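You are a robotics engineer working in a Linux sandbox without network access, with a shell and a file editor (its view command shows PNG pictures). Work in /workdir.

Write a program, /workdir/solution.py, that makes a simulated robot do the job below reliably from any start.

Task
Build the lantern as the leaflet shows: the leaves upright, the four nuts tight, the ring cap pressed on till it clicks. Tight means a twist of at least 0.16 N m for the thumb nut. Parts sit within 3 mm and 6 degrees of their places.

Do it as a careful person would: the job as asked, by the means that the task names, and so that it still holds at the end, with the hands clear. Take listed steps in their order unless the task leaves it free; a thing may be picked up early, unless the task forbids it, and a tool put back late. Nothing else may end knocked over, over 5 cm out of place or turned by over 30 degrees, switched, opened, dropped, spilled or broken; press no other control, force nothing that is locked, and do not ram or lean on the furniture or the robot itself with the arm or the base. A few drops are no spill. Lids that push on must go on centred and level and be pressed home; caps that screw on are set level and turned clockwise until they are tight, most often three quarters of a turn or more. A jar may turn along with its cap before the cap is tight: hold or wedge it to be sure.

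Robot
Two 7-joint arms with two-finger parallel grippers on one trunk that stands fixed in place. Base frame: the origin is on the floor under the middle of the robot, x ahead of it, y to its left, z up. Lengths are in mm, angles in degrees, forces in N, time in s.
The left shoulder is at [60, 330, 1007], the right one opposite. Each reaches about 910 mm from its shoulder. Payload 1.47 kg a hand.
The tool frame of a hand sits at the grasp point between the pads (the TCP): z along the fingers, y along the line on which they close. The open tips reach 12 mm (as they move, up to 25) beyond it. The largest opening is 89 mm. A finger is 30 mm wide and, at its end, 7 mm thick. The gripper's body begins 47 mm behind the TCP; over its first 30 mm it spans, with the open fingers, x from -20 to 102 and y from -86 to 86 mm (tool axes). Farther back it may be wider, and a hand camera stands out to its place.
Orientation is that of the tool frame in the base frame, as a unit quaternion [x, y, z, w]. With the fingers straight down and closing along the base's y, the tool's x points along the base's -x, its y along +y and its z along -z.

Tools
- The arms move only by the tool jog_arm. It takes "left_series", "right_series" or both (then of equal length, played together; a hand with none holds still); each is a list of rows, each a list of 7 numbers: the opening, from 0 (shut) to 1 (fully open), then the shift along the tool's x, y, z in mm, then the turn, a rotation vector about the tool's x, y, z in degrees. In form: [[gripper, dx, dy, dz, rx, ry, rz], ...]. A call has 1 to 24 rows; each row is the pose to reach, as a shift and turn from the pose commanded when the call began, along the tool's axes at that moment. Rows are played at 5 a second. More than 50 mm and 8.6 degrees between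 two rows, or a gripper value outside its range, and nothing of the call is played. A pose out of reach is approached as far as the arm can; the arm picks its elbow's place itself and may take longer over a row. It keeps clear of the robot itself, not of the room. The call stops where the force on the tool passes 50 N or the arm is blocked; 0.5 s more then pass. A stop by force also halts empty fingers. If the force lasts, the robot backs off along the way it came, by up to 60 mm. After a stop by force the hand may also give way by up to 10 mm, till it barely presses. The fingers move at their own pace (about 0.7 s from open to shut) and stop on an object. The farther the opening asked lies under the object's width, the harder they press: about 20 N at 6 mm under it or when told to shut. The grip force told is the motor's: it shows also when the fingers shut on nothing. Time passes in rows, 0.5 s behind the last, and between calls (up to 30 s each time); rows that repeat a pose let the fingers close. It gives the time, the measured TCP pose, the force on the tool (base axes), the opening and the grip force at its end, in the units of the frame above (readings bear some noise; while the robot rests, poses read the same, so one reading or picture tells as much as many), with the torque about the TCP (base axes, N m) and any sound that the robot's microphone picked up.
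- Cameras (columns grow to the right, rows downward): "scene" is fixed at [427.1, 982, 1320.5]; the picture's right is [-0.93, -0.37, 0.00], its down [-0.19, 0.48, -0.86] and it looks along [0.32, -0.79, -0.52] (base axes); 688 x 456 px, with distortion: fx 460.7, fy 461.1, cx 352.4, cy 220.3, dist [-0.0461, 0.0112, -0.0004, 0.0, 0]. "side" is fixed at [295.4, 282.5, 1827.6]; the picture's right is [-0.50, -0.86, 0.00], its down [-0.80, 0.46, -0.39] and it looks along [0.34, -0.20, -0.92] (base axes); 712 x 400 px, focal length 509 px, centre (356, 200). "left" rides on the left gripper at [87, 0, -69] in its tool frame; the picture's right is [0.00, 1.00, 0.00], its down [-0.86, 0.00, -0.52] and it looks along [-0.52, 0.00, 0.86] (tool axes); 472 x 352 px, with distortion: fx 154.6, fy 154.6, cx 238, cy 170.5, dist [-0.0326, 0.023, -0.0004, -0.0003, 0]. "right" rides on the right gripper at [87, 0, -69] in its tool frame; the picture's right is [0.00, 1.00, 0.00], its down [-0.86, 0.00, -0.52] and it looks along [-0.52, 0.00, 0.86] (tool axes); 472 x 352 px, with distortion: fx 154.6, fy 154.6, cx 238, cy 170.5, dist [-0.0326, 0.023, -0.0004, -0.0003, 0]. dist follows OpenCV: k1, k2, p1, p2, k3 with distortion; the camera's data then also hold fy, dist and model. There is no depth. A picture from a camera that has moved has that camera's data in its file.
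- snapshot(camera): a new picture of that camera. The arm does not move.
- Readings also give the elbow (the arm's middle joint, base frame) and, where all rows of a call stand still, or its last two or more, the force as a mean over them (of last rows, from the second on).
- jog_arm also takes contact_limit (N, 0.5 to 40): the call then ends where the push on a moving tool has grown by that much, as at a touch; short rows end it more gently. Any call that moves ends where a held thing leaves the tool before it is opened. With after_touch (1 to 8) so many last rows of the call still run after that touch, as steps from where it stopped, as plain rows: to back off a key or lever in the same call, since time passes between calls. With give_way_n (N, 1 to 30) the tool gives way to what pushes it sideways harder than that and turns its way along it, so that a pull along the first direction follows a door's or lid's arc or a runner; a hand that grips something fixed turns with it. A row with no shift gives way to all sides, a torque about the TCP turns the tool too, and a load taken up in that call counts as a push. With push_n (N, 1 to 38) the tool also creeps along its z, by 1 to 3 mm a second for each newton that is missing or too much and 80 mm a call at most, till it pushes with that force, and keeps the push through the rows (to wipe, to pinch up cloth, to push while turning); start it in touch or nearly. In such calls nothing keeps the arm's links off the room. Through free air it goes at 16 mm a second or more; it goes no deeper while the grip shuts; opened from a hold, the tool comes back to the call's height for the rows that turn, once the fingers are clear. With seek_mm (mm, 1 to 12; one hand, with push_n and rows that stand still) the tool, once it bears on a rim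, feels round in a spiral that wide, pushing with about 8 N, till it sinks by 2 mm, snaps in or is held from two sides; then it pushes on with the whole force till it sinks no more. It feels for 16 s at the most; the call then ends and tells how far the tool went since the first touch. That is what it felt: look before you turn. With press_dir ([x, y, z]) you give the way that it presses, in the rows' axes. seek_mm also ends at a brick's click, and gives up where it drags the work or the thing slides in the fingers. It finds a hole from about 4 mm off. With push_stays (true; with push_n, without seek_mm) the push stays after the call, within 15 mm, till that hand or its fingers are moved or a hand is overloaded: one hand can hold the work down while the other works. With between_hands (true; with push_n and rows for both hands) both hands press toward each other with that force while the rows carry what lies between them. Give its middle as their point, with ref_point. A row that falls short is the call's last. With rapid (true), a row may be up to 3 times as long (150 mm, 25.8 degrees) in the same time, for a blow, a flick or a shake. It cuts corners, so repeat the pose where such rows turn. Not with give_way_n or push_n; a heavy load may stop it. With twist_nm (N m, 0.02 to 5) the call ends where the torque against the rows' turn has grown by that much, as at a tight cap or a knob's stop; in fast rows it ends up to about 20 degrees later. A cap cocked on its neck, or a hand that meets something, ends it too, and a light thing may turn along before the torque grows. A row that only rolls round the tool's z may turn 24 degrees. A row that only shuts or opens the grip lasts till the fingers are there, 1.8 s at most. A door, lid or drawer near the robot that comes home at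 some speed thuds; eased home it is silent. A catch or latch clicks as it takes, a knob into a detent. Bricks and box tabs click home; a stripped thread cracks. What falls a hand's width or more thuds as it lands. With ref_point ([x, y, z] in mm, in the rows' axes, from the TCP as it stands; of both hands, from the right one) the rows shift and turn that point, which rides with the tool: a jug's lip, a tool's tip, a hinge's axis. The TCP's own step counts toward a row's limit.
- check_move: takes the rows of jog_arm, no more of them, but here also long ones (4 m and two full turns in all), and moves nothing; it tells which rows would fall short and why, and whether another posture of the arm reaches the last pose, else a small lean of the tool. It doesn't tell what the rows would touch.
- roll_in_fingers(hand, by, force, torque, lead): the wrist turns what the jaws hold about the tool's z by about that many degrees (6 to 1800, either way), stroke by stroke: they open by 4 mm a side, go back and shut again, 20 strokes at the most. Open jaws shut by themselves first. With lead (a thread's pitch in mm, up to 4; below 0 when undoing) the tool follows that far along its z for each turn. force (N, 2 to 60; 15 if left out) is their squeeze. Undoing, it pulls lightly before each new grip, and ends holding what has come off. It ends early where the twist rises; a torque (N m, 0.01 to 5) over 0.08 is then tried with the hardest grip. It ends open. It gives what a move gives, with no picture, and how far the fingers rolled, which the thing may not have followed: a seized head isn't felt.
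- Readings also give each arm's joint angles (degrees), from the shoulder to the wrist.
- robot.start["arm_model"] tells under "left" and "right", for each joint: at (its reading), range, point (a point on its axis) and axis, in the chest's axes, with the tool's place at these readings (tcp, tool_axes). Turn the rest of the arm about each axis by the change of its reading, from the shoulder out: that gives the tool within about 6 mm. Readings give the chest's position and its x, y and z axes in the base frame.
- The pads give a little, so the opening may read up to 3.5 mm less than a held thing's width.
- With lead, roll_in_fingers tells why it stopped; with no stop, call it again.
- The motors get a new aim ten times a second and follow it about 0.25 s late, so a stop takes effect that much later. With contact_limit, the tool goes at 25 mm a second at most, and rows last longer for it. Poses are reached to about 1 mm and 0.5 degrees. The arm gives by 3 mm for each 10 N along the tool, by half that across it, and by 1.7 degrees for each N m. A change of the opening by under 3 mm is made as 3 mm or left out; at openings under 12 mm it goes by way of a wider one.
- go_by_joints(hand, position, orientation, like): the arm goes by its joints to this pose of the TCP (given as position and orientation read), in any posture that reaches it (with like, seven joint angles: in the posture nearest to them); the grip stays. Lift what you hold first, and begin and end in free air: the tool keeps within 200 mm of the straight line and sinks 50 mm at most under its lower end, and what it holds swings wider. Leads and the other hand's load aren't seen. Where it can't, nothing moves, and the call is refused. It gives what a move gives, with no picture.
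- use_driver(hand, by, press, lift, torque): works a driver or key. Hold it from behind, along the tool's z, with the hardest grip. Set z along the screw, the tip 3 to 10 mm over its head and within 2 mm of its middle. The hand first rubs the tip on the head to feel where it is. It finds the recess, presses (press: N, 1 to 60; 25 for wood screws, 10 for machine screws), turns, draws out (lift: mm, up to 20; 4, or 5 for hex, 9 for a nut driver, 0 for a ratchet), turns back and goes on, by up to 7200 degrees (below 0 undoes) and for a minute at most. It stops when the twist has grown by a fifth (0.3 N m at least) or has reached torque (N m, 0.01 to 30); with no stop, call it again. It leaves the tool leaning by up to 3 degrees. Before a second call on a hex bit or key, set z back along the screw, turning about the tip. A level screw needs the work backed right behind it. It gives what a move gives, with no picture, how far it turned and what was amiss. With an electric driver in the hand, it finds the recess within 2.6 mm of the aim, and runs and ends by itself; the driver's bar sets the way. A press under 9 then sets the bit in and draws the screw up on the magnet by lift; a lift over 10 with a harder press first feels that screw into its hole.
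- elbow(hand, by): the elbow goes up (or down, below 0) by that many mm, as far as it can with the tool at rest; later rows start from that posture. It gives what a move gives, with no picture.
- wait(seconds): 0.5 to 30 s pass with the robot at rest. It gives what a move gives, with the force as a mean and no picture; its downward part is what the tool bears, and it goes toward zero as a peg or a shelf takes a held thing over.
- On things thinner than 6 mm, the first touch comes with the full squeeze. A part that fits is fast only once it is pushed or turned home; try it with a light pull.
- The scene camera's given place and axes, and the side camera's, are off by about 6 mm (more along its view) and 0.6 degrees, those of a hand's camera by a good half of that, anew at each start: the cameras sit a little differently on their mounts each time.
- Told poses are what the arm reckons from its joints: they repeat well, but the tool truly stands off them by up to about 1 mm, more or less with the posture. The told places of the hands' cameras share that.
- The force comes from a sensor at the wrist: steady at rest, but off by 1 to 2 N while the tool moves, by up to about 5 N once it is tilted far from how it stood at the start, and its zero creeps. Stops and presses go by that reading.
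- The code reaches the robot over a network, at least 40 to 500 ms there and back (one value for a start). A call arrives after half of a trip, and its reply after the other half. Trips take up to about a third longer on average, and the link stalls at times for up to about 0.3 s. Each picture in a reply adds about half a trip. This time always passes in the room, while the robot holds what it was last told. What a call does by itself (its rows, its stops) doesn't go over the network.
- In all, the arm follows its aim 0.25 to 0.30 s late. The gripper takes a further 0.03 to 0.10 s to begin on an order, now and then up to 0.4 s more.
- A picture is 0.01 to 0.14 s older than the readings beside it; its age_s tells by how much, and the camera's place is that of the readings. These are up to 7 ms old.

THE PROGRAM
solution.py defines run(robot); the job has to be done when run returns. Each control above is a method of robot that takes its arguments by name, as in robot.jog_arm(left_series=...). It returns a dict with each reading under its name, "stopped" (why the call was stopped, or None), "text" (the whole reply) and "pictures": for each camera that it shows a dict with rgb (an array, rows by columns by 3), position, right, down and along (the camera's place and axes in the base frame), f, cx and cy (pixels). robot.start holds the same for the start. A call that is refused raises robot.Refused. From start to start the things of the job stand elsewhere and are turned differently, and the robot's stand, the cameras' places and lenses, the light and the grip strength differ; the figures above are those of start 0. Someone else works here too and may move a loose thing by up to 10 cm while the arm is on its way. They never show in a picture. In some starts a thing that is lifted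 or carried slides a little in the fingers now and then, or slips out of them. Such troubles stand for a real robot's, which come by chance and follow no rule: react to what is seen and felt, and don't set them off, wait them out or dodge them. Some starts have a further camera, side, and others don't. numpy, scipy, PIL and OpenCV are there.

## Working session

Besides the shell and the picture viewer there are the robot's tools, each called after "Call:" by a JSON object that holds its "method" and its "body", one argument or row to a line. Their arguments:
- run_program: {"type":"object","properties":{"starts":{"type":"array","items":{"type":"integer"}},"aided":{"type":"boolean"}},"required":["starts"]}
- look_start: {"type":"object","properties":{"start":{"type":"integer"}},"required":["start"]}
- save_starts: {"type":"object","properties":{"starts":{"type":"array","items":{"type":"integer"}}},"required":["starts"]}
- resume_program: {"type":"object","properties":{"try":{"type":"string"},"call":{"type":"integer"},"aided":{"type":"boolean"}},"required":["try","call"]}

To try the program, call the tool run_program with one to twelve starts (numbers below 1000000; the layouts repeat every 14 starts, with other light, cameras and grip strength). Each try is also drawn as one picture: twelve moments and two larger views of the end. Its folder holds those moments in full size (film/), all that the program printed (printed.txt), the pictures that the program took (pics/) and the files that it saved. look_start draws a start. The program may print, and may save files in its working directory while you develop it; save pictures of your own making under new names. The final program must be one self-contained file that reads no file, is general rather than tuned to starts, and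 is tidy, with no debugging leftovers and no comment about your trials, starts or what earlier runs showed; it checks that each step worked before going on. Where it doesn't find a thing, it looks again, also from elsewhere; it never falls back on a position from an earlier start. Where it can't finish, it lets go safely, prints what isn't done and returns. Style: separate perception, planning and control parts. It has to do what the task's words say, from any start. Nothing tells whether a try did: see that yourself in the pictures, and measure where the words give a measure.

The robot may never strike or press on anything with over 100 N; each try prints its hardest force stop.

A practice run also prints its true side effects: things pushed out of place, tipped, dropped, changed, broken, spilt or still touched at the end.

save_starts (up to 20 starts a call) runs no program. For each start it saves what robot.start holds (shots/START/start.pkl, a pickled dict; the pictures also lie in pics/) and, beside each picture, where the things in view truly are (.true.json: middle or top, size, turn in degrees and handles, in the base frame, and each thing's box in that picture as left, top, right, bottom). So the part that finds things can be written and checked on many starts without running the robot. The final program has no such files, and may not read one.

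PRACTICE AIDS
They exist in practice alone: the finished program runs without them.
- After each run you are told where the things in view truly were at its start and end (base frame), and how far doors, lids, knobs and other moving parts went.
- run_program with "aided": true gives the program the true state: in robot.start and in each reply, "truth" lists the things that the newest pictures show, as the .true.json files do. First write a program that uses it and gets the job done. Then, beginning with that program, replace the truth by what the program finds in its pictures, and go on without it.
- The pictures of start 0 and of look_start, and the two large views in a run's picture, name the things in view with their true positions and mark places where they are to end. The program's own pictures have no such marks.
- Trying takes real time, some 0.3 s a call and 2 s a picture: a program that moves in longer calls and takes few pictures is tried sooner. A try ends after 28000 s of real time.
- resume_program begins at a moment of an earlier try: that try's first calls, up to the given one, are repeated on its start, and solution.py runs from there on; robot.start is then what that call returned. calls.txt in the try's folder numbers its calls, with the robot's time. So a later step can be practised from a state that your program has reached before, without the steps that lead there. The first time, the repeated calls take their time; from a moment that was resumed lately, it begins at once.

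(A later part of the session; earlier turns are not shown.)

```bash
cd /workdir && cat src/40_plan.py
```

```text
# ======================================================================================
# Planning: what the arms reach, and what they would touch
# ======================================================================================

WRIST_BACK, WRIST_ASIDE, ARM_SPAN = 247.0, 76.0, 640.0
MOST_TWIST, ARMS_APART = 160.0, 140.0


def heading_of(T):
    return float(np.degrees(np.arctan2(T[0, 1], -T[1, 1])))


class Arm:
    """The joints of one arm, from the robot's own model."""

    def __init__(self, start, side):
        model = start["arm_model"][side]
        chest = pose(start["chest position"], np.array(start["chest axes"]).T)
        self.side, self.zero = side, np.array(model["at"])
        self.low, self.high = np.array(model["range"]).T
        self.points, self.axes = apply(chest, model["point"]), unit(np.array(model["axis"]) @ chest[:3, :3].T)
        self.tool = chest @ pose(model["tcp"], np.array(model["tool_axes"]).T)
        self.shoulder = self.points[0]
        self.park = tool_pose((420, 430 * np.sign(self.shoulder[1]), 1050), 0)

    def forward(self, angles):
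        """The tool's pose, and a point and the direction of each joint's axis."""
        T, points, axes = np.eye(4), [], []
        for point, axis, change in zip(self.points, self.axes, angles - self.zero):
            points.append(apply(T, point))
            axes.append(T[:3, :3] @ axis)
            R = turn(axis * change)
            T = T @ pose(point - R @ point, R)
        return T @ self.tool, np.array(points), np.array(axes)

    def posture(self, goal):
        """Joint angles for a pose with the elbow straight up and the last joint in mid-range."""
        sense = self.axes[0][2]
        angles = np.array([sense * self.bearing(goal), 15, 0, 100, 0, 55, -sense * self.twist(goal)])
        for _ in range(40):
            T, points, axes = self.forward(angles)
            miss = np.r_[(goal[:3, 3] - T[:3, 3]) / 300, np.radians(turn_vector(goal[:3, :3] @ T[:3, :3].T))]
            J = np.vstack([np.cross(axes, T[:3, 3] - points).T / 300, axes.T])
            J[:, 2] = 0
            step = J.T @ np.linalg.solve(J @ J.T + 1e-3 * np.eye(6), miss)
            angles = np.clip(angles + np.degrees(step) / max(1, np.abs(step).max() / 0.3), self.low + 2, self.high - 2)
        return angles

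    def range_to(self, points):
        return np.linalg.norm(np.asarray(points)[..., :2] - self.shoulder[:2], axis=-1)

    def bearing(self, T):
        return float(np.degrees(np.arctan2(T[1, 3] - self.shoulder[1], T[0, 3] - self.shoulder[0])))

    def twist(self, T):
        return wrap(heading_of(T) - self.bearing(T))

    def spare(self, T):
        """By how much the arm could stretch beyond this pose."""
        to_wrist = T[:3, 3] - WRIST_BACK * T[:3, 2] - self.shoulder
        along = to_wrist @ T[:3, 2]
        return ARM_SPAN - np.hypot(along, np.linalg.norm(to_wrist - along * T[:3, 2]) - WRIST_ASIDE)

    def footprint(self, T):
        """Points along the arm as it is seen from above."""
        wrist = T[:3, 3] - WRIST_BACK * T[:3, 2]
        return np.vstack([np.linspace(self.shoulder, wrist, 12), np.linspace(wrist, T[:3, 3], 6),
                          apply(T, [HAND_CAMERA.centre])])[:, :2]

    def within_reach(self, T):
        while self.spare(T) < -0.5:
            T = shifted(T, self.spare(T) * direction(self.bearing(T)))
        return T

    def blend(self, A, B, step=42.0, swing=8.0):
        """Poses after A on the straight way to B; the wrist never turns through the end of its range."""
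        first, last = (self.bearing(T) + self.twist(T) for T in (A, B))
        lean_a, lean_b = turn((0, 0, -first)) @ A[:3, :3], turn((0, 0, -last)) @ B[:3, :3]
        change = turn_vector(lean_a.T @ lean_b)
        n = int(np.ceil(max(1, distance(A, B) / step, (abs(last - first) + np.linalg.norm(change)) / swing)))
        return [pose(A[:3, 3] + s * (B[:3, 3] - A[:3, 3]), turn((0, 0, first + s * (last - first))) @ lean_a @ turn(s * change))
                for s in np.arange(1, n + 1) / n]


class Space:
    """The things that stand on the table, and the arms with their tools at `stances`, as obstacles to a hand."""

    def __init__(self, things, table, stances):
        self.table, self.footprints = table, {arm: arm.footprint(T) for arm, T in stances.items()}
        self.points = np.vstack([apply(thing.pose, thing.shape.skin) for thing in things] or [np.zeros((0, 3))])

    def clearance(self, arm, T, opening, load=None):
        """The least gap to the hand, its forearm and a load, which is a shape and its pose in the tool frame."""
        solids = gripper_solids(opening) + [HAND_CAMERA, Box((0, 0, -WRIST_BACK), (55, 55, 50))]
        corners = apply(T, np.vstack([solid.hull() for solid in solids]))
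        gaps = [self.table.leaflet_gap(corners).min(), corners[:, 2].min() - TABLE + 20]
        points = self.points[self.points[:, 2] > corners[:, 2].min() - 40]
        local = apply(inverse(T), points)
        local = local[(np.abs(local[:, :2]) < 140).all(1)]
        gaps += [solid.gap(local).min(initial=40) for solid in solids]
        wrist = T[:3, 3] - WRIST_BACK * T[:3, 2]
        forearm = unit(arm.shoulder - wrist)
        nearest = wrist + np.clip((points - wrist) @ forearm, 0, 400)[:, None] * forearm
        gaps.append(np.linalg.norm(points - nearest, axis=1).min(initial=100) - 55)
        own = arm.footprint(T)
        gaps += [np.linalg.norm(own[:, None] - theirs, axis=2).min() - ARMS_APART
                 for other, theirs in self.footprints.items() if other is not arm]
        if load:
            shape, where = load[0], T @ load[1]
            local = apply(inverse(where), self.points)
            local = local[np.linalg.norm(local, axis=1) < np.hypot(shape.radius, shape.height) + 40]
            gaps += [solid.gap(local).min(initial=40) for solid in shape.solids]
            gaps.append(self.table.leaflet_gap(apply(where, shape.hull)).min())
        return min(gaps)

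    def route(self, arm, A, B, opening, load=None, berths=(20,)):
        """A way from A over the things to B, as two lists of poses: till over B, and down to it. Or None.
        Away from its ends it gives the things the first of these berths that it can."""
        hanging = np.vstack([[0, 0, 25]] + ([apply(load[1], load[0].hull)] if load else []))
        drop = max(-(hanging @ T[2, :3]).min() for T in (A, B))
        ends = [(T[:2, 3], min(self.clearance(arm, T, opening, load) - 2, 0)) for T in (A, B)]
        margin = lambda T: min(gap + 0.2 * np.linalg.norm(T[:2, 3] - xy) for xy, gap in ends)
        for berth, height in itertools.product(berths, (200, 245, 290, 150, 100) if load else (190, 240, 290)):
            z = max(TABLE + height + drop, A[2, 3], B[2, 3])
            corners = [A, raised(A, z - A[2, 3]), raised(B, z - B[2, 3]), B]
            up, across, down = ([arm.within_reach(T) for T in arm.blend(P, Q, 25)] for P, Q in zip(corners, corners[1:]))
            if all(self.clearance(arm, T, opening, load) >= min(berth, margin(T)) for T in up + across + down):
                return up + across, down[:-1] + [B]
        return None


# ======================================================================================
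# Planning: grips, and who carries what
# ======================================================================================

class Grip:
    """How a kind of part is taken: across what width, between which heights over its foot, from which sides,
    how much wider the fingers open, and how far it is lifted before it goes anywhere."""

    def __init__(self, width, tip_height, top, heading_step, play, lift):
        self.width, self.tip_height, self.top = width, tip_height, top
        self.headings, self.opening, self.lift = range(0, 360, heading_step), width + play, lift
        self.depth = top - tip_height

    def tool(self, heading, tilt):
        """The tool's pose in the part's frame. The line of contact passes through the middle of the pads."""
        T, sine = tool_pose((0, 0, 0), heading, tilt), np.sin(np.radians(tilt))
        aside = np.clip(0.5 * min(self.depth, 35) * sine, -10, 10)
        tip = (self.tip_height + (15 - abs(aside)) * abs(sine)) * UP
        return shifted(T, tip + aside * T[:3, 0] - tip_reach(self.width) * T[:3, 2])


GRIPS = {
    "base": Grip(6, 130, ROD_TOP, 15, 24, 6),
    "dish": Grip(54, 7.5, 20, 15, 18, 25),
    "candle": Grip(42, 38, 70, 15, 22, 25),
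    "post": Grip(24, 89, POST_HEIGHT, 90, 16, 28),
    "pane": Grip(3, 85, PANE_HEIGHT, 180, 19, 28),
    "roof": Grip(36, 35, CHIMNEY_TOP, 15, 24, 25),
    "nut": Grip(23, 3.5, NUT_HEIGHT, 15, 19, 25),
    "cap": Grip(48, 2.0, 9, 36, 22, 25),
}
TILTS = (0, 6, -6, 12, -12, 18, 24, 30, 36, 42, 48)


class Fitting:
    """How a kind of part goes on: how high over its seat it meets the lantern, from how high it is brought down,
    by what steps it may be turned there, with which tilts of the hand, up to what height it counts as seated,
    and how high it rests before it is screwed or pressed home."""

    def __init__(self, entry, rise, symmetry, tilts=TILTS, play=2.5, rests_at=0.0):
        self.entry, self.rise, self.symmetry, self.tilts = entry, rise, symmetry, tilts
        self.play, self.rests_at = play, rests_at


FITTINGS = {
    "dish": Fitting(5, 165, 15, (0,)),
    "candle": Fitting(16, 160, 15, (0,), play=4),
    "post": Fitting(ROD_TOP - POST_FOOT, ROD_TOP - POST_FOOT + 16, 360),
    "pane": Fitting(ROOF_FOOT - BASE_THICK, ROD_TOP - BASE_THICK + 8, 180, play=4),
    "roof": Fitting(ROD_TOP - ROOF_FOOT, ROD_TOP - ROOF_FOOT + 24, 90),
    "nut": Fitting(ROD_TOP - ROOF_FOOT - ROOF_THICK, 30, 15, (0,), play=2.8, rests_at=5.5),
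    "cap": Fitting(STUD_TOP - CHIMNEY_TOP, 30, 90, (0, 6, 12), rests_at=1.0),
}
ON_THE_TABLE = Fitting(0, 45, 15, play=40)
IN_THE_RACK = Fitting(RACK_THICK - RACK_FLOOR, 50, 360, play=5)
AWKWARD = 42.0


class Carry:
    """A plan: `arm` takes `part` with the tool at `hold` in the part's frame and brings it to `goal`."""

    def __init__(self, cost, arm, part, hold, goal):
        self.cost, self.arm, self.part, self.hold, self.goal = cost, arm, part, hold, goal


def look_height(part):
    """How far over its grip the hand stops for a last look at a part."""
    return part.shape.height - GRIPS[part.kind].tip_height + 20


def hover_height(part, fitting):
    """How far over its seat a carried part comes to a halt: so high that no slide in the fingers lets it strike."""
    return max(fitting.rise, fitting.entry + GRIPS[part.kind].depth)


def visit_cost(arm, space, T, opening, rise):
    """How awkward it is to come down to the pose T from `rise` above it; infinite if it can't be done."""
    spare, twist = min(arm.spare(T), arm.spare(raised(T, rise))), abs(arm.twist(T))
    if spare < 0 or twist > MOST_TWIST:
        return np.inf
    gap, climb = np.inf, max(rise, TABLE + ROD_TOP - T[2, 3])
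    for height in np.linspace(0, climb, int(climb / 40) + 2):
        gap = min(gap, space.clearance(arm, arm.within_reach(raised(T, height)), opening))
        if gap < 2:
            return np.inf
    return 0.4 * max(30 - spare, 0) + 0.02 * max(150 - spare, 0) + 0.03 * twist + 1.5 * max(15 - gap, 0)


class Planner:
    """Plans the carrying of one part; it remembers what each way of taking and of putting it costs."""

    def __init__(self, arms, space, part):
        self.arms, self.space, self.part, self.grip, self.costs = arms, space, part, GRIPS[part.kind], {}

    def cost(self, arm, where, heading, tilt, rise):
        key = (arm, where.tobytes(), heading % 360, tilt)
        if key not in self.costs:
            self.costs[key] = visit_cost(arm, self.space, where @ self.grip.tool(heading, tilt), self.grip.opening, rise)
        return self.costs[key]

    def carry(self, goal, fitting):
        """The best way to bring the part to `goal`, or None."""
        part, grip, options = self.part, self.grip, []
        for tilt, arm in itertools.product(fitting.tilts, self.arms):
            if options and min(option.cost for option in options) < 0.5 * abs(tilt) + 4:
                break
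            for heading in grip.headings:
                take = self.cost(arm, part.pose, heading, tilt, look_height(part)) + 0.5 * abs(tilt)
                for yaw in range(0, 360, fitting.symmetry) if take < np.inf else ():
                    cost = take + self.cost(arm, goal, heading + yaw, tilt, fitting.rise)
                    if cost < np.inf:
                        options.append(Carry(cost, arm, part, grip.tool(heading, tilt), goal @ upright(0, 0, 0, yaw)))
        for option in sorted(options, key=lambda option: option.cost)[:12]:
            lifted = raised(part.pose @ option.hold, grip.lift)
            hovering = option.arm.within_reach(raised(option.goal @ option.hold, hover_height(part, fitting)))
            if self.space.route(option.arm, lifted, hovering, grip.width, (part.shape, inverse(option.hold))):
                return option
        return None


def pair_up(planners, goals, fitting):
    """Share the parts out among the goals. Gives the pair to begin with, as two indices, and its plan or None."""
    plans = [[planner.carry(goal, fitting) for goal in goals] for planner in planners]
    costs = np.array([[plan.cost if plan else 1e3 for plan in row] for row in plans])
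    i, j = min(zip(*linear_sum_assignment(costs)), key=lambda pair: costs[pair])
    return i, j, plans[i][j]


def free_spots(arms, space, part, near, keep_out=None):
    """Places on the table where a part is easy to take again, those close to `near` first."""
    spots = np.array([(x, y, TABLE) for x in range(480, 800, 15) for y in range(-660, 760, 15)], float)
    radius, ranges = part.shape.radius, np.min([arm.range_to(spots) for arm in arms], 0)
    good = (space.table.inside(spots) > radius + 20) & (space.table.leaflet_gap(spots) > radius + 50) & (ranges < 685)
    if keep_out:
        good &= keep_out(spots) > radius + 8
    room = np.full(len(spots), 100.0)
    for above, margin in ((0, 18), (45, 40)):
        points = space.points[space.points[:, 2] >= TABLE + above, :2]
        if len(points):
            room = np.minimum(room, KDTree(points).query(spots[:, :2])[0] - radius - margin)
    cost = np.linalg.norm(spots[:, :2] - near, axis=1) + 8 * np.maximum(30 - room, 0)
    chosen = []
    for spot in spots[good & (room > 0)][cost[good & (room > 0)].argsort()]:
        if all(np.linalg.norm(spot - other) > 40 for other in chosen):
            chosen.append(spot)
    return [pose(spot) for spot in chosen]


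def plan_relay(planner, goal, fitting, direct):
    """A plan to set a part down where it can be taken anew and brought to `goal`.
    None if there is none, or if the `direct` plan is about as good."""
    if direct and direct.cost < AWKWARD:
        return None
    options, kind = [], planner.part.kind
    for spot in free_spots(planner.arms, planner.space, planner.part, goal[:2, 3])[:25] if kind != "pane" else ():
        first = planner.carry(spot, ON_THE_TABLE)
        second = first and Planner(planner.arms, planner.space, Part(kind, first.goal)).carry(goal, fitting)
        if second and (not direct or second.cost + 0.3 * first.cost < direct.cost - 12):
            options.append((first.cost + second.cost, first))
        if len(options) == 4:
            break
    return min(options, key=lambda option: option[0])[1] if options else None


def plan_aside(planner, keep_out):
    """A plan to set a part down nearby, where `keep_out` leaves room, or None."""
    spots = free_spots(planner.arms, planner.space, planner.part, planner.part.xy, keep_out)
    plans = itertools.islice(filter(None, (planner.carry(spot, ON_THE_TABLE) for spot in spots)), 3)
    return min(plans, key=lambda plan: plan.cost, default=None)


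# ======================================================================================
# Planning: where to look from
# ======================================================================================

# Position, heading and tilt of the tool for the views of the whole table.
SURVEY = {
    "right": [(540, -400, 970, -25, 25), (640, -330, 960, 45, 10), (720, -180, 970, 10, 30),
              (600, -130, 960, -50, 10), (540, -20, 970, 30, 25)],
    "left": [(540, 590, 970, 25, 25), (640, 450, 960, -45, 10), (700, 300, 970, -10, 25),
             (600, 220, 960, 50, 10), (680, 80, 970, -25, 30)],
}


def survey_poses(arm, top, variant):
    """Views of the table from over the height `top`; each variant takes them from somewhat elsewhere."""
    dx, dy, swing = ((0, 0, 0), (-40, -70, 20), (-20, 70, -20))[variant % 3]
    return [arm.within_reach(tool_pose((x + dx, y + dy, max(z, top + 60)), heading + swing, tilt))
            for x, y, z, heading, tilt in SURVEY[arm.side]]


def lookout(mount, target, azimuth, aside, above):
    """The tool's pose for a look at `target` from that side, with the target well clear of the fingers."""
    T = tool_pose((0, 0, 0), azimuth + 180, np.degrees(np.arctan2(aside, above)))
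    return shifted(T, target + aside * direction(azimuth) + above * UP - (T @ mount)[:3, 3])


def lookouts(arm, mount, space, target, asides):
    """Triples of (azimuth, distance aside, tool pose) for the looks at `target` that an arm can take."""
    for azimuth, aside in itertools.product(range(0, 360, 15), asides):
        T = lookout(mount, target, azimuth, aside, max(0.7 * aside, TABLE + 310 - target[2]))
        wrist = T[:3, 3] - WRIST_BACK * T[:3, 2]
        if (arm.spare(T) > 15 and abs(arm.twist(T)) < 80 and wrist[0] > 230 and arm.range_to(wrist) > 280
                and space.clearance(arm, T, FULL_OPENING) > 15):
            yield azimuth, aside, T


# ======================================================================================
# Planning: where the base should stand
# ======================================================================================

TRAILER_LENGTHS = (130.0, 200.0)
PLATE = Box((0, 0, 0), (77, 77, 1e4))
SMALL = ("dish", "candle", "nut", "cap")


def towed(start, rod, end, length, share=1.0):
    """Pose of the base after its rod (a point in its frame) is drawn that share of the straight way to `end`."""
    first = apply(start, rod)
    way = (end - first) * (1, 1, 0)
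    behind = np.degrees(np.arctan2(-way[1], -way[0]))
    angle = np.radians(wrap(yaw_of(start) + np.degrees(np.arctan2(-rod[1], -rod[0])) - behind))
    swing = 2 * np.arctan(np.tan(angle / 2) * np.exp(-share * np.linalg.norm(way) / length)) - angle
    return pose(first + share * way, turn((0, 0, np.degrees(swing))) @ start[:3, :3]) @ pose(-rod)


def site_cost(site, arms, suppliers, table):
    """How awkward the lantern is to build with its base at `site`; infinite if it can't be done.
    `suppliers` names the arm that reaches the posts and the one that reaches the panes."""
    def tilt(arm, seat, period):
        T = site @ seat
        use = np.cos(np.radians(wrap(yaw_of(T) - arm.bearing(T), period)))
        return max(arm.range_to(T[:3, 3]) - 645, 0) / (4.3 * max(use, 0.05))

    overhang = -table.inside(apply(site, PLATE.hull())).min()
    rods = np.array([(site @ seat)[:3, 3] for seat in SEATS["nut"]])
    farthest = np.min([arm.range_to(rods) for arm in arms], 0).max()
    tilts = [min(tilt(arm, seat, 90) + 30 * (arm is not suppliers["post"]) for arm in arms) for seat in SEATS["post"]]
    pane_tilts = [tilt(suppliers["pane"], seat, 180) for seat in SEATS["pane"]]
    if overhang > 35 or farthest > 688 or max(pane_tilts) > 36:
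        return np.inf
    tilts += pane_tilts
    return max(overhang + 15, 0) + 0.5 * max(farthest - 640, 0) + 0.25 * sum(tilts) + 0.5 * max(tilts)


class Tow:
    """A plan to draw the base by one rod to `end`, and the room that this takes."""

    def __init__(self, start, rod, end):
        self.rod, self.end = rod, end
        self.sites = [towed(start, rod, end, length) for length in TRAILER_LENGTHS]
        self.lane = [towed(start, rod, end, length, share) for length in TRAILER_LENGTHS for share in np.linspace(0.15, 1, 6)]

    @staticmethod
    def gap(poses, points):
        return np.min([PLATE.gap(apply(inverse(T), points)) for T in poses], 0)

    def room(self, points):
        """How far points keep from where the base passes and from where the hands will work."""
        return np.minimum(self.gap(self.lane, points) - 15, self.gap(self.sites, points) - 45)

    def in_the_way(self, parts):
        return [part for part in parts if self.room(part.pose[None, :3, 3])[0] < part.shape.radius]


def plan_tows(base, arms, suppliers, fixed, loose):
    """Ways to draw the base to a good site, the best first. `fixed` is the space of all that stays."""
    options, low = [], fixed.points[fixed.points[:, 2] < TABLE + 30]
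    for seat in SEATS["nut"]:
        rod = seat[:3, 3] * (1, 1, 0)
        first, leading = apply(base.pose, rod), unit(base.pose[:3, :3] @ rod)
        for x, y in itertools.product(range(480, 700, 15), range(-150, 280, 15)):
            end = np.array([x, y, TABLE])
            if unit(end - first) @ leading < 0.3:
                continue
            sites = [towed(base.pose, rod, end, length) for length in TRAILER_LENGTHS]
            cost = max(site_cost(site, arms, suppliers, fixed.table) for site in sites)
            if cost < np.inf:
                tow = Tow(base.pose, rod, end)
                lane_gap, site_gap = (tow.gap(poses, low).min(initial=99) for poses in (tow.lane, tow.sites))
                if lane_gap > 10:
                    cost += 10 * len(tow.in_the_way(loose)) + max(30 - lane_gap, 0) + 0.5 * max(45 - site_gap, 0)
                    options.append((cost + 10 * (1 - unit(end - first) @ leading), tow))
    return sorted(options, key=lambda option: option[0])


def plan_rod_grip(arms, space, base, tow):
    """The arm and the tool's pose in the base's frame for a tow, or None."""
    grip, options = GRIPS["base"], []
    way = tow.end - apply(base.pose, tow.rod)
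    for arm, tilt, heading in itertools.product(arms, TILTS, grip.headings):
        hold = pose(tow.rod) @ grip.tool(heading, tilt)
        T = base.pose @ hold
        cost = 0.5 * abs(tilt) + visit_cost(arm, space, T, grip.opening, look_height(base))
        if cost < np.inf and arm.spare(raised(shifted(T, way), 60)) > 10:
            options.append((cost + 0.05 * abs(arm.twist(shifted(T, way))), arm, hold))
    return min(options, key=lambda option: option[0])[1:] if options else None
```

```bash
cd /workdir && cat src/50_control.py src/60_skills.py
```

```text
# ======================================================================================
# Control: one hand
# ======================================================================================

class Trouble(Exception):
    """A step didn't go as planned."""


class Touch(Trouble):
    """A hand met something in what should have been free air."""


class Hand:
    """Moves one arm, and keeps its last readings, the pose that it was last told and what it holds."""

    def __init__(self, robot, side):
        self.robot, self.side, self.arm, self.camera = robot, side, Arm(robot.start, side), Camera(side)
        self.heard_snap = False
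        self.read(robot.start)
        self.aim, self.opening, self.load, self.taken_from, self.took_at = self.at, FULL_OPENING, None, None, None
        self.mount = inverse(self.at) @ told_pose(robot.start["pictures"][side])

    def read(self, reply):
        reading = lambda name: np.array(reply[f"{self.side}_{name}"])
        self.at = pose(reading("position"), Rotation.from_quat(reading("orientation")).as_matrix())
        self.force, self.moment, self.width = reading("contact_force"), reading("moment"), float(reading("grip_width"))
        self.joints = reading("joint angles")
        self.heard_snap |= any(line.startswith("heard") and ("snap" in line or "click" in line)
                               for line in reply["text"].splitlines())
        self.reply = reply  # dev
        return reply

    def holds(self, width):
        return max(width - 4.5, width / 2) < self.width < width + 3.5

    def unload(self):
        """From now on the load counts as standing where it is."""
        if self.load:
            self.load.pose, self.load.hand, self.load = self.at @ self.load.pose, None, None

    def play(self, poses, **options):
        """Go through the poses; gives the last reply, whose "stopped" tells if that ended early."""
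        for first in range(0, len(poses), 24):
            batch, back = poses[first:first + 24], inverse(self.aim)
            rows = [[min(self.opening / FULL_OPENING, 1.0), *(back @ T)[:3, 3].tolist(), *turn_vector(back @ T).tolist()]
                    for T in batch]
            reply = self.read(self.robot.jog_arm(**{self.side + "_series": rows}, **options))
            self.aim = self.nearest_on_way(batch) if reply["stopped"] else batch[-1]
            if self.load and self.width < GRIPS[self.load.kind].width / 2:
                show(self, 'LOST')  # dev
                raise Trouble(f"the {self.load.kind} has left the fingers")
            if reply["stopped"]:
                show(self, '  stopped')  # dev
                break
        return reply

    def steps(self, goals, step):
        poses = [self.aim]
        for goal in goals:
            poses += self.arm.blend(poses[-1], goal, step)
        return poses[1:]

    def nearest_on_way(self, goals):
        """After a stop the arm is told the pose on its way that it has got to."""
        return min(self.steps(goals, 0.3), key=lambda T: distance(T, self.at) + 0.5 * angle_between(T, self.at))

    def move(self, *goals, step=42.0):
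        """Go through free air and come to rest."""
        reply = self.play(self.steps(goals, step) + [goals[-1]])
        if distance(self.at, self.aim) > 2: show(self, '  off')  # dev
        if reply["stopped"] or distance(self.at, goals[-1]) > 10:
            show(self, 'move failed')  # dev
            self.aim = self.at
            raise Trouble(f"the {self.side} hand didn't get where it was sent ({reply['stopped']})")

    def trim(self):
        """At rest in free air, the hand stands where it was told: forget what error has crept into the aim."""
        if distance(self.at, self.aim) > 0.7:
            self.aim = pose(self.at[:3, 3], self.aim[:3, :3])

    def ease(self, *goals):
        """Go slowly through what should be free air, and back off from a touch."""
        start = self.aim
        if self.play(self.steps(goals, 5.0) + [goals[-1]], contact_limit=5.0)["stopped"]:
            self.move(start, step=15)
            raise Touch(f"the {self.side} hand met something on its way")
        self.trim()

    def press(self, goal):
        """Aim at a pose close by, and rest there till the force reads steady."""
        return self.play(self.steps([goal], 2.0) + [goal, goal])

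    def set_fingers(self, opening):
        self.opening = opening
        self.play([self.aim])

    def rest(self):
        self.read(self.robot.wait(seconds=0.5))

    def swing_to(self, goal):
        """Go by the joints, into the posture that all other moves start from."""
        self.read(self.robot.go_by_joints(hand=self.side, position=goal[:3, 3].tolist(),
                                          orientation=Rotation.from_matrix(goal[:3, :3]).as_quat().tolist(),
                                          like=self.arm.posture(goal).tolist()))
        self.aim = self.at

    def roll(self, angle, torque):
        """Screw on what the fingers are round. Tells how far they rolled and whether the torque was reached."""
        reply = self.read(self.robot.roll_in_fingers(hand=self.side, by=angle, force=15, torque=torque, lead=THREAD_PITCH))
        self.aim, self.opening = self.at, self.width
        show(self, '  roll')  # dev
        if reply["stopped"] and "twist" not in reply["stopped"]:
            raise Trouble(f"the nut doesn't turn as it should ({reply['stopped']})")
        return reply["fingers rolled"], "torque asked" in (reply["stopped"] or "")

    def unwind(self):
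        """Bring the last joint back to mid-range, the way round that it came."""
        twist = -self.arm.axes[0][2] * self.joints[6]
        count = int(abs(twist) / 20) + 1
        self.play([self.aim @ upright(0, 0, 0, twist * k / count) for k in range(1, count + 1)])


# ======================================================================================
# Control: both hands in the scene
# ======================================================================================

class Rig:
    """Takes the hands to places among the things, and takes pictures from there."""

    def __init__(self, robot, scene):
        self.robot, self.scene, self.surveys = robot, scene, 0
        self.hands = [Hand(robot, side) for side in ("right", "left")]
        self.arms = [hand.arm for hand in self.hands]

    def other(self, hand):
        return self.hands[1 - self.hands.index(hand)]

    def space(self, *without):
        things = [thing for thing in self.scene.things() if not thing.hand and thing not in without]
        return Space(things, self.scene.table, {hand.arm: hand.aim for hand in self.hands})

    def planning_space(self, *without):
        """The space as it is for a hand that works while the other is parked."""
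        things = [thing for thing in self.scene.things() if thing not in without]
        return Space(things, self.scene.table, {arm: arm.park for arm in self.arms})

    def route(self, hand, goal, berths=(20,)):
        load = hand.load and (hand.load.shape, hand.load.pose)
        return self.space().route(hand.arm, hand.aim, goal, hand.width if load else hand.opening, load, berths)

    def travel(self, hand, goal):
        route = self.route(hand, goal, (20, 10, 2))
        if not route:
            raise Trouble(f"there is no free way for the {hand.side} hand")
        hand.move(*route[0])
        hand.trim()
        if distance(hand.aim, goal) > 4:
            hand.ease(*route[1])

    def park(self, hand):
        if distance(hand.aim, hand.arm.park) > 3:
            self.travel(hand, hand.arm.park)
            hand.swing_to(hand.arm.park)

    def go_alone(self, hand, goal):
        self.park(self.other(hand))
        self.travel(hand, goal)

    def look(self, hand):
        reply = self.robot.snapshot(camera=hand.side)
        picture = reply["pictures"][hand.side]
        tools = {each.side: each.at for each in self.hands}
        tools[hand.side] = told_pose(picture) @ inverse(hand.mount)
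        view = View(hand.camera, picture, tools, {each.side: each.width for each in self.hands})
        view.reply = reply  # dev
        return view

    def survey(self):
        """Views of the whole table, from both hands; they start and end parked."""
        views = []
        for hand in self.hands:
            hand.opening = FULL_OPENING
            for T in survey_poses(hand.arm, self.scene.top(), self.surveys):
                hand.move(T)
                views.append(self.look(hand))
            hand.move(hand.arm.park)
            hand.swing_to(hand.arm.park)
        self.surveys += 1
        return views

    def look_round(self, target, count, hands, asides=(130, 190, 260)):
        """Views of a place from sides that lie as far apart as these hands can get."""
        views, azimuths = [], []
        space = self.space() if len(hands) == 1 else self.planning_space()
        options = [(hand, *option) for hand in hands for option in lookouts(hand.arm, hand.mount, space, target, asides)]
        while options and len(views) < count:
            spread = lambda azimuth: min([abs(wrap(azimuth - used)) for used in azimuths] or [abs(wrap(azimuth - 180))])
            hand, azimuth, _, T = options.pop(np.argmax([min(spread(option[1]), 110) - 0.3 * option[2] for option in options]))
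            if len(hands) > 1:
                self.park(self.other(hand))
            if self.route(hand, T):
                self.travel(hand, T)
                views.append(self.look(hand))
                azimuths.append(azimuth)
        return views

    def post_watcher(self, holder, target):
        """Bring the other hand to where it sees the holder's load from the side, or past the fingers if
        they cover that side. Gives it, or None."""
        watcher, facing = self.other(holder), heading_of(holder.aim)
        best_sine = 0.6 if GRIPS[holder.load.kind].tip_height < 10 else 0.95
        merit = lambda azimuth, aside, _: -abs(abs(np.sin(np.radians(azimuth - facing))) - best_sine) - aside / 300
        options = lookouts(watcher.arm, watcher.mount, self.space(), target, (200, 240, 280, 330))
        for azimuth, aside, T in sorted(options, key=lambda option: -merit(*option))[:6]:
            if self.route(watcher, T):
                log('  watcher', azimuth, aside, 'facing %.0f' % facing)  # dev
                self.travel(watcher, T)
                return watcher
        log('  NO WATCHER')  # dev
        return None


# ======================================================================================
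# Control: taking, setting down and fitting parts
# ======================================================================================

NUT_TORQUES = (0.25, 0.25, 0.25, 0.25, 0.2)
CAP_FORCE = 18.0


def search_pattern(pitch=1.3):
    """Shifts round a point, the nearest first."""
    rings = ((1, range(0, 360, 60)), (np.sqrt(3), range(30, 360, 60)), (2.3, range(0, 360, 60)))
    return [radius * pitch * direction(heading) for radius, headings in rings for heading in headings]


def sink(hand, goal, entry):
    """Go straight down to a little below `goal`, slowly where a touch is likely. Tells whether there was one."""
    heights = [hand.aim[2, 3] - goal[2, 3]]
    while heights[-1] > -7:
        slow = heights[-1] < 9 or -3 < heights[-1] - entry < 8
        heights.append(heights[-1] - (1.2 if slow else 5.0))
    return bool(hand.play([raised(goal, height) for height in heights], contact_limit=3.0)["stopped"])


def lower(hand, goal, fitting, probes):
    """Bring the load down till it rests on the seat that the tool's pose `goal` stands for. Where it is held up,
    it follows the slant that it bears on, or else tries up to `probes` places round about. Tells whether it sits."""
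    goal = raised(goal, fitting.rests_at)
    hand.press(raised(goal, hand.aim[2, 3] - goal[2, 3]))
    free, pattern, offset, followed = hand.force, search_pattern()[:probes], np.zeros(3), 0
    while sink(hand, shifted(goal, offset), fitting.entry - fitting.rests_at):
        hand.press(raised(shifted(goal, offset), hand.at[2, 3] - goal[2, 3] - 2.0))
        height, push = hand.at[2, 3] - goal[2, 3], hand.force - free
        sideways = np.hypot(push[0], push[1])
        log('  lower h %.1f' % height, 'push', push, 'offset', offset)  # dev
        if sideways > 0.45 * max(push[2], 0) + 0.6 and followed < (3 if height < fitting.play else 10):
            offset, followed = offset + np.clip(0.2 * sideways, 0.5, 1.0) * unit(push * (1, 1, 0)), followed + 1
        elif push[2] < 1.5 and followed < 10:
            followed += 1
            continue
        elif height < fitting.play:
            return True
        elif pattern:
            offset = pattern.pop(0)
        else:
            return False
        hand.move(raised(hand.aim, 5), raised(shifted(goal, offset), height + 3), step=3)
    return False


def tighten(hand):
    """Screw the nut between the fingers down till it is tight. Gives the number of turns that this took."""
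    rolled = 0
    for torque in NUT_TORQUES:
        angle, tight = hand.roll(1200, torque)
        rolled += angle
        if tight:
            log('  tight', torque, 'rolled', rolled)  # dev
            return rolled / 360
    raise Trouble("the nut doesn't get tight")


def click_on(hand, goal):
    """Press the cap down till it snaps on. If no snap was heard, a light pull tells whether it holds."""
    while not hand.heard_snap and hand.force[2] < CAP_FORCE and hand.aim[2, 3] > goal[2, 3] - 20:
        hand.press(raised(hand.aim, -2))
        show(hand, '  press %.1f' % (hand.at[2, 3] - goal[2, 3]))  # dev
    if hand.heard_snap:
        return True
    hand.press(raised(hand.at, 3))
    show(hand, '  pull')  # dev
    return hand.force[2] < -2.5


class Handling:
    """What the hands do with the parts."""

    def __init__(self, rig):
        self.rig, self.scene = rig, rig.scene

    def grasp(self, arm, part, hold):
        """Look at a part once more from close by, and shut the fingers on it. Gives the hand."""
        hand, grip = self.rig.hands[self.rig.arms.index(arm)], GRIPS[part.kind]
        hand.opening = grip.opening
        self.rig.go_alone(hand, raised(part.pose @ hold, look_height(part)))
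        view = self.rig.look(hand)
        keep(self, 'pre_' + part.kind, [view], part)  # dev
        if not confirm([view], part, self.scene.things(), SEEN_FROM_THE_GRIP[part.kind], (6, 3, 1.5, 1.5)):
            raise Trouble(f"the {part.kind} isn't where it was")
        goal = part.pose @ hold
        hand.ease(raised(goal, hand.aim[2, 3] - goal[2, 3]), goal)
        hand.set_fingers(0)
        show(hand, '  shut')  # dev
        if not hand.holds(grip.width):
            self.let_go(hand, grip, look_height(part))
            raise Trouble(f"the fingers missed the {part.kind}")
        return hand

    def pick(self, plan):
        part = plan.part
        log('PICK', part.kind, part.xy, plan.arm.side, 'cost %.0f' % plan.cost, 'head %.0f -> %.0f' % (heading_of(part.pose @ plan.hold), heading_of(plan.goal @ plan.hold)), 'tilt %.0f' % (180 - lean_of(plan.hold)), 'to', plan.goal[:3, 3])  # dev
        hand = self.grasp(plan.arm, part, plan.hold)
        hand.load, hand.taken_from, hand.took_at = part, part.pose, hand.aim
        part.pose, part.hand = inverse(plan.hold), hand.side
        hand.move(raised(hand.aim, GRIPS[part.kind].lift), step=8)
        return hand

    def let_go(self, hand, grip, rise):
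        """Open the fingers and go straight up."""
        hand.unload()
        hand.play([pose(hand.at[:3, 3], hand.aim[:3, :3])])
        hand.set_fingers(grip.opening)
        hand.move(hand.arm.within_reach(raised(hand.aim, rise)), step=20)

    def set_down(self, hand, where):
        """Stand the load on the table at the pose `where`."""
        part, goal = hand.load, where @ inverse(hand.load.pose)
        self.rig.go_alone(hand, raised(goal, ON_THE_TABLE.rise))
        if not lower(hand, goal, ON_THE_TABLE, 0):
            raise Trouble(f"the {part.kind} doesn't come to stand on the table")
        show(hand, '  set down %.1f' % (hand.at[2, 3] - goal[2, 3]))  # dev
        self.let_go(hand, GRIPS[part.kind], look_height(part))
        part.pose = pose((*part.xy, TABLE), where[:3, :3])

    def put_back(self, hand):
        """Return the load to where it was taken from."""
        part, where = hand.load, hand.taken_from
        if where[2, 3] < TABLE + 1:
            return self.set_down(hand, where)
        self.rig.go_alone(hand, raised(hand.took_at, IN_THE_RACK.rise))
        self.gauge(hand, self.rig.post_watcher(hand, raised(where, 100)[:3, 3]))
        slide = where[2, 3] - (hand.took_at @ part.pose)[2, 3]
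        if not lower(hand, raised(hand.took_at, slide), IN_THE_RACK, 18):
            hand.move(raised(hand.took_at, IN_THE_RACK.rise), step=8)
            raise Trouble(f"the {part.kind} doesn't go back into its rack")
        self.let_go(hand, GRIPS[part.kind], look_height(part))
        part.pose = where

    def carry(self, plan):
        self.set_down(self.pick(plan), plan.goal)

    def tow(self, arm, hold, tow):
        """Lift the base a little by one rod and draw it along the table."""
        base, grip = self.scene.lantern, GRIPS["base"]
        log('TOW', p6(base.pose), 'to', [p6(T) for T in tow.sites], arm.side, 'tilt %.0f' % (180 - lean_of(hold)))  # dev
        hand = self.grasp(arm, base, hold)
        start, way = hand.aim, (tow.end - apply(base.pose, tow.rod)) * (1, 1, 0)
        try:
            hand.move(raised(start, grip.lift), step=2)
            show(hand, '  lifted')  # dev
            hand.move(raised(shifted(start, way), grip.lift), step=8)
            show(hand, '  towed')  # dev
        finally:
            base.pose = towed(base.pose, tow.rod, apply(hand.at @ inverse(hold), tow.rod), np.mean(TRAILER_LENGTHS))
            hand.play(hand.steps([raised(hand.aim, start[2, 3] - hand.aim[2, 3])], 2))
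            self.let_go(hand, grip, 70)

    def tool_at(self, load, seat):
        """The tool's pose with its load on a seat of the lantern. A nut is screwed on with the tool upright."""
        T = self.scene.lantern.pose @ seat @ inverse(load.pose)
        if load.kind == "nut":
            T = tool_pose((0, 0, 0), heading_of(T))
            T = shifted(T, (self.scene.lantern.pose @ seat)[:3, 3] - apply(T, load.pose[:3, 3]))
        return T

    def gauge(self, hand, watcher):
        """See just how the load sits in the fingers and where the lantern stands. Gives the support of both."""
        own, watching = self.rig.look(hand), [self.rig.look(watcher)] if watcher else []
        keep(self, 'gauge_' + hand.load.kind, [own] + watching, hand.load)  # dev
        return self.scene.gauge(own, watching, hand.load, GRIPS[hand.load.kind].depth)

    def line_up(self, hand, watcher, seat, height):
        """Bring the load to a height over its seat, and work out the tool's pose for the seat anew."""
        load = hand.load
        hand.ease(hand.arm.within_reach(raised(self.tool_at(load, seat), height)))
        load_backing, lantern_backing = self.gauge(hand, watcher)
        if load_backing < 0.25:
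            raise Trouble(f"the {load.kind} doesn't sit in the fingers as it should")
        if lantern_backing < 0.4 and watcher:
            raise Trouble("the lantern isn't where it was")
        return self.tool_at(load, seat)

    def seat_load(self, hand, seat):
        """Bring the load down on a seat of the lantern, with the other hand watching.
        Gives the tool's pose for the seat, and the watcher."""
        part, fitting = hand.load, FITTINGS[hand.load.kind]
        hover = hover_height(part, fitting)
        self.rig.go_alone(hand, hand.arm.within_reach(raised(self.tool_at(part, seat), hover)))
        target = raised(self.scene.lantern.pose @ seat, fitting.entry + part.shape.height / 4)[:3, 3]
        watcher = self.rig.post_watcher(hand, target)
        for probes in (6, 6, 18):
            try:
                goal = self.line_up(hand, watcher, seat, hover)
                if hover > fitting.entry + 60:
                    goal = self.line_up(hand, watcher, seat, fitting.entry + 20)
                hand.ease(raised(goal, min(hand.aim[2, 3] - goal[2, 3], fitting.entry + 14)))
                if lower(hand, goal, fitting, probes):
                    return goal, watcher
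            except Touch:
                goal = self.tool_at(part, seat)
            hand.move(raised(hand.aim, max(goal[2, 3] + fitting.rise - hand.aim[2, 3], 0)), step=8)
        raise Trouble(f"the {part.kind} doesn't go into its place")

    def mount(self, hand, seat):
        """Fit the load on a seat of the lantern, and see that it is fast or stays there."""
        part, hand.heard_snap = hand.load, False
        goal, watcher = self.seat_load(hand, seat)
        grip, rise = GRIPS[part.kind], look_height(part)
        if part.kind == "nut":
            self.rig.park(self.rig.other(hand))
            hand.unload()
            try:
                done = tighten(hand) * THREAD_PITCH > FITTINGS["nut"].rests_at - 2
            finally:
                self.let_go(hand, grip, rise)
                hand.unwind()
        elif part.kind == "cap":
            if not click_on(hand, goal):
                hand.move(raised(goal, FITTINGS["cap"].rise), step=8)
                raise Trouble("the cap doesn't click on")
            self.let_go(hand, grip, rise)
            done = True
        else:
            self.let_go(hand, grip, rise)
            views = [self.rig.look(each) for each in (hand, watcher) if each]
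            keep(self, 'done_' + part.kind, views, part, seat)  # dev
            done = self.scene.seen_on_seat(views, part, seat)
        if not done:
            raise Trouble(f"the {part.kind} isn't fast in its place")
        log('MOUNTED', part.kind, 't', hand.reply['t'])  # dev
        self.scene.add_to_lantern(part, seat)
```

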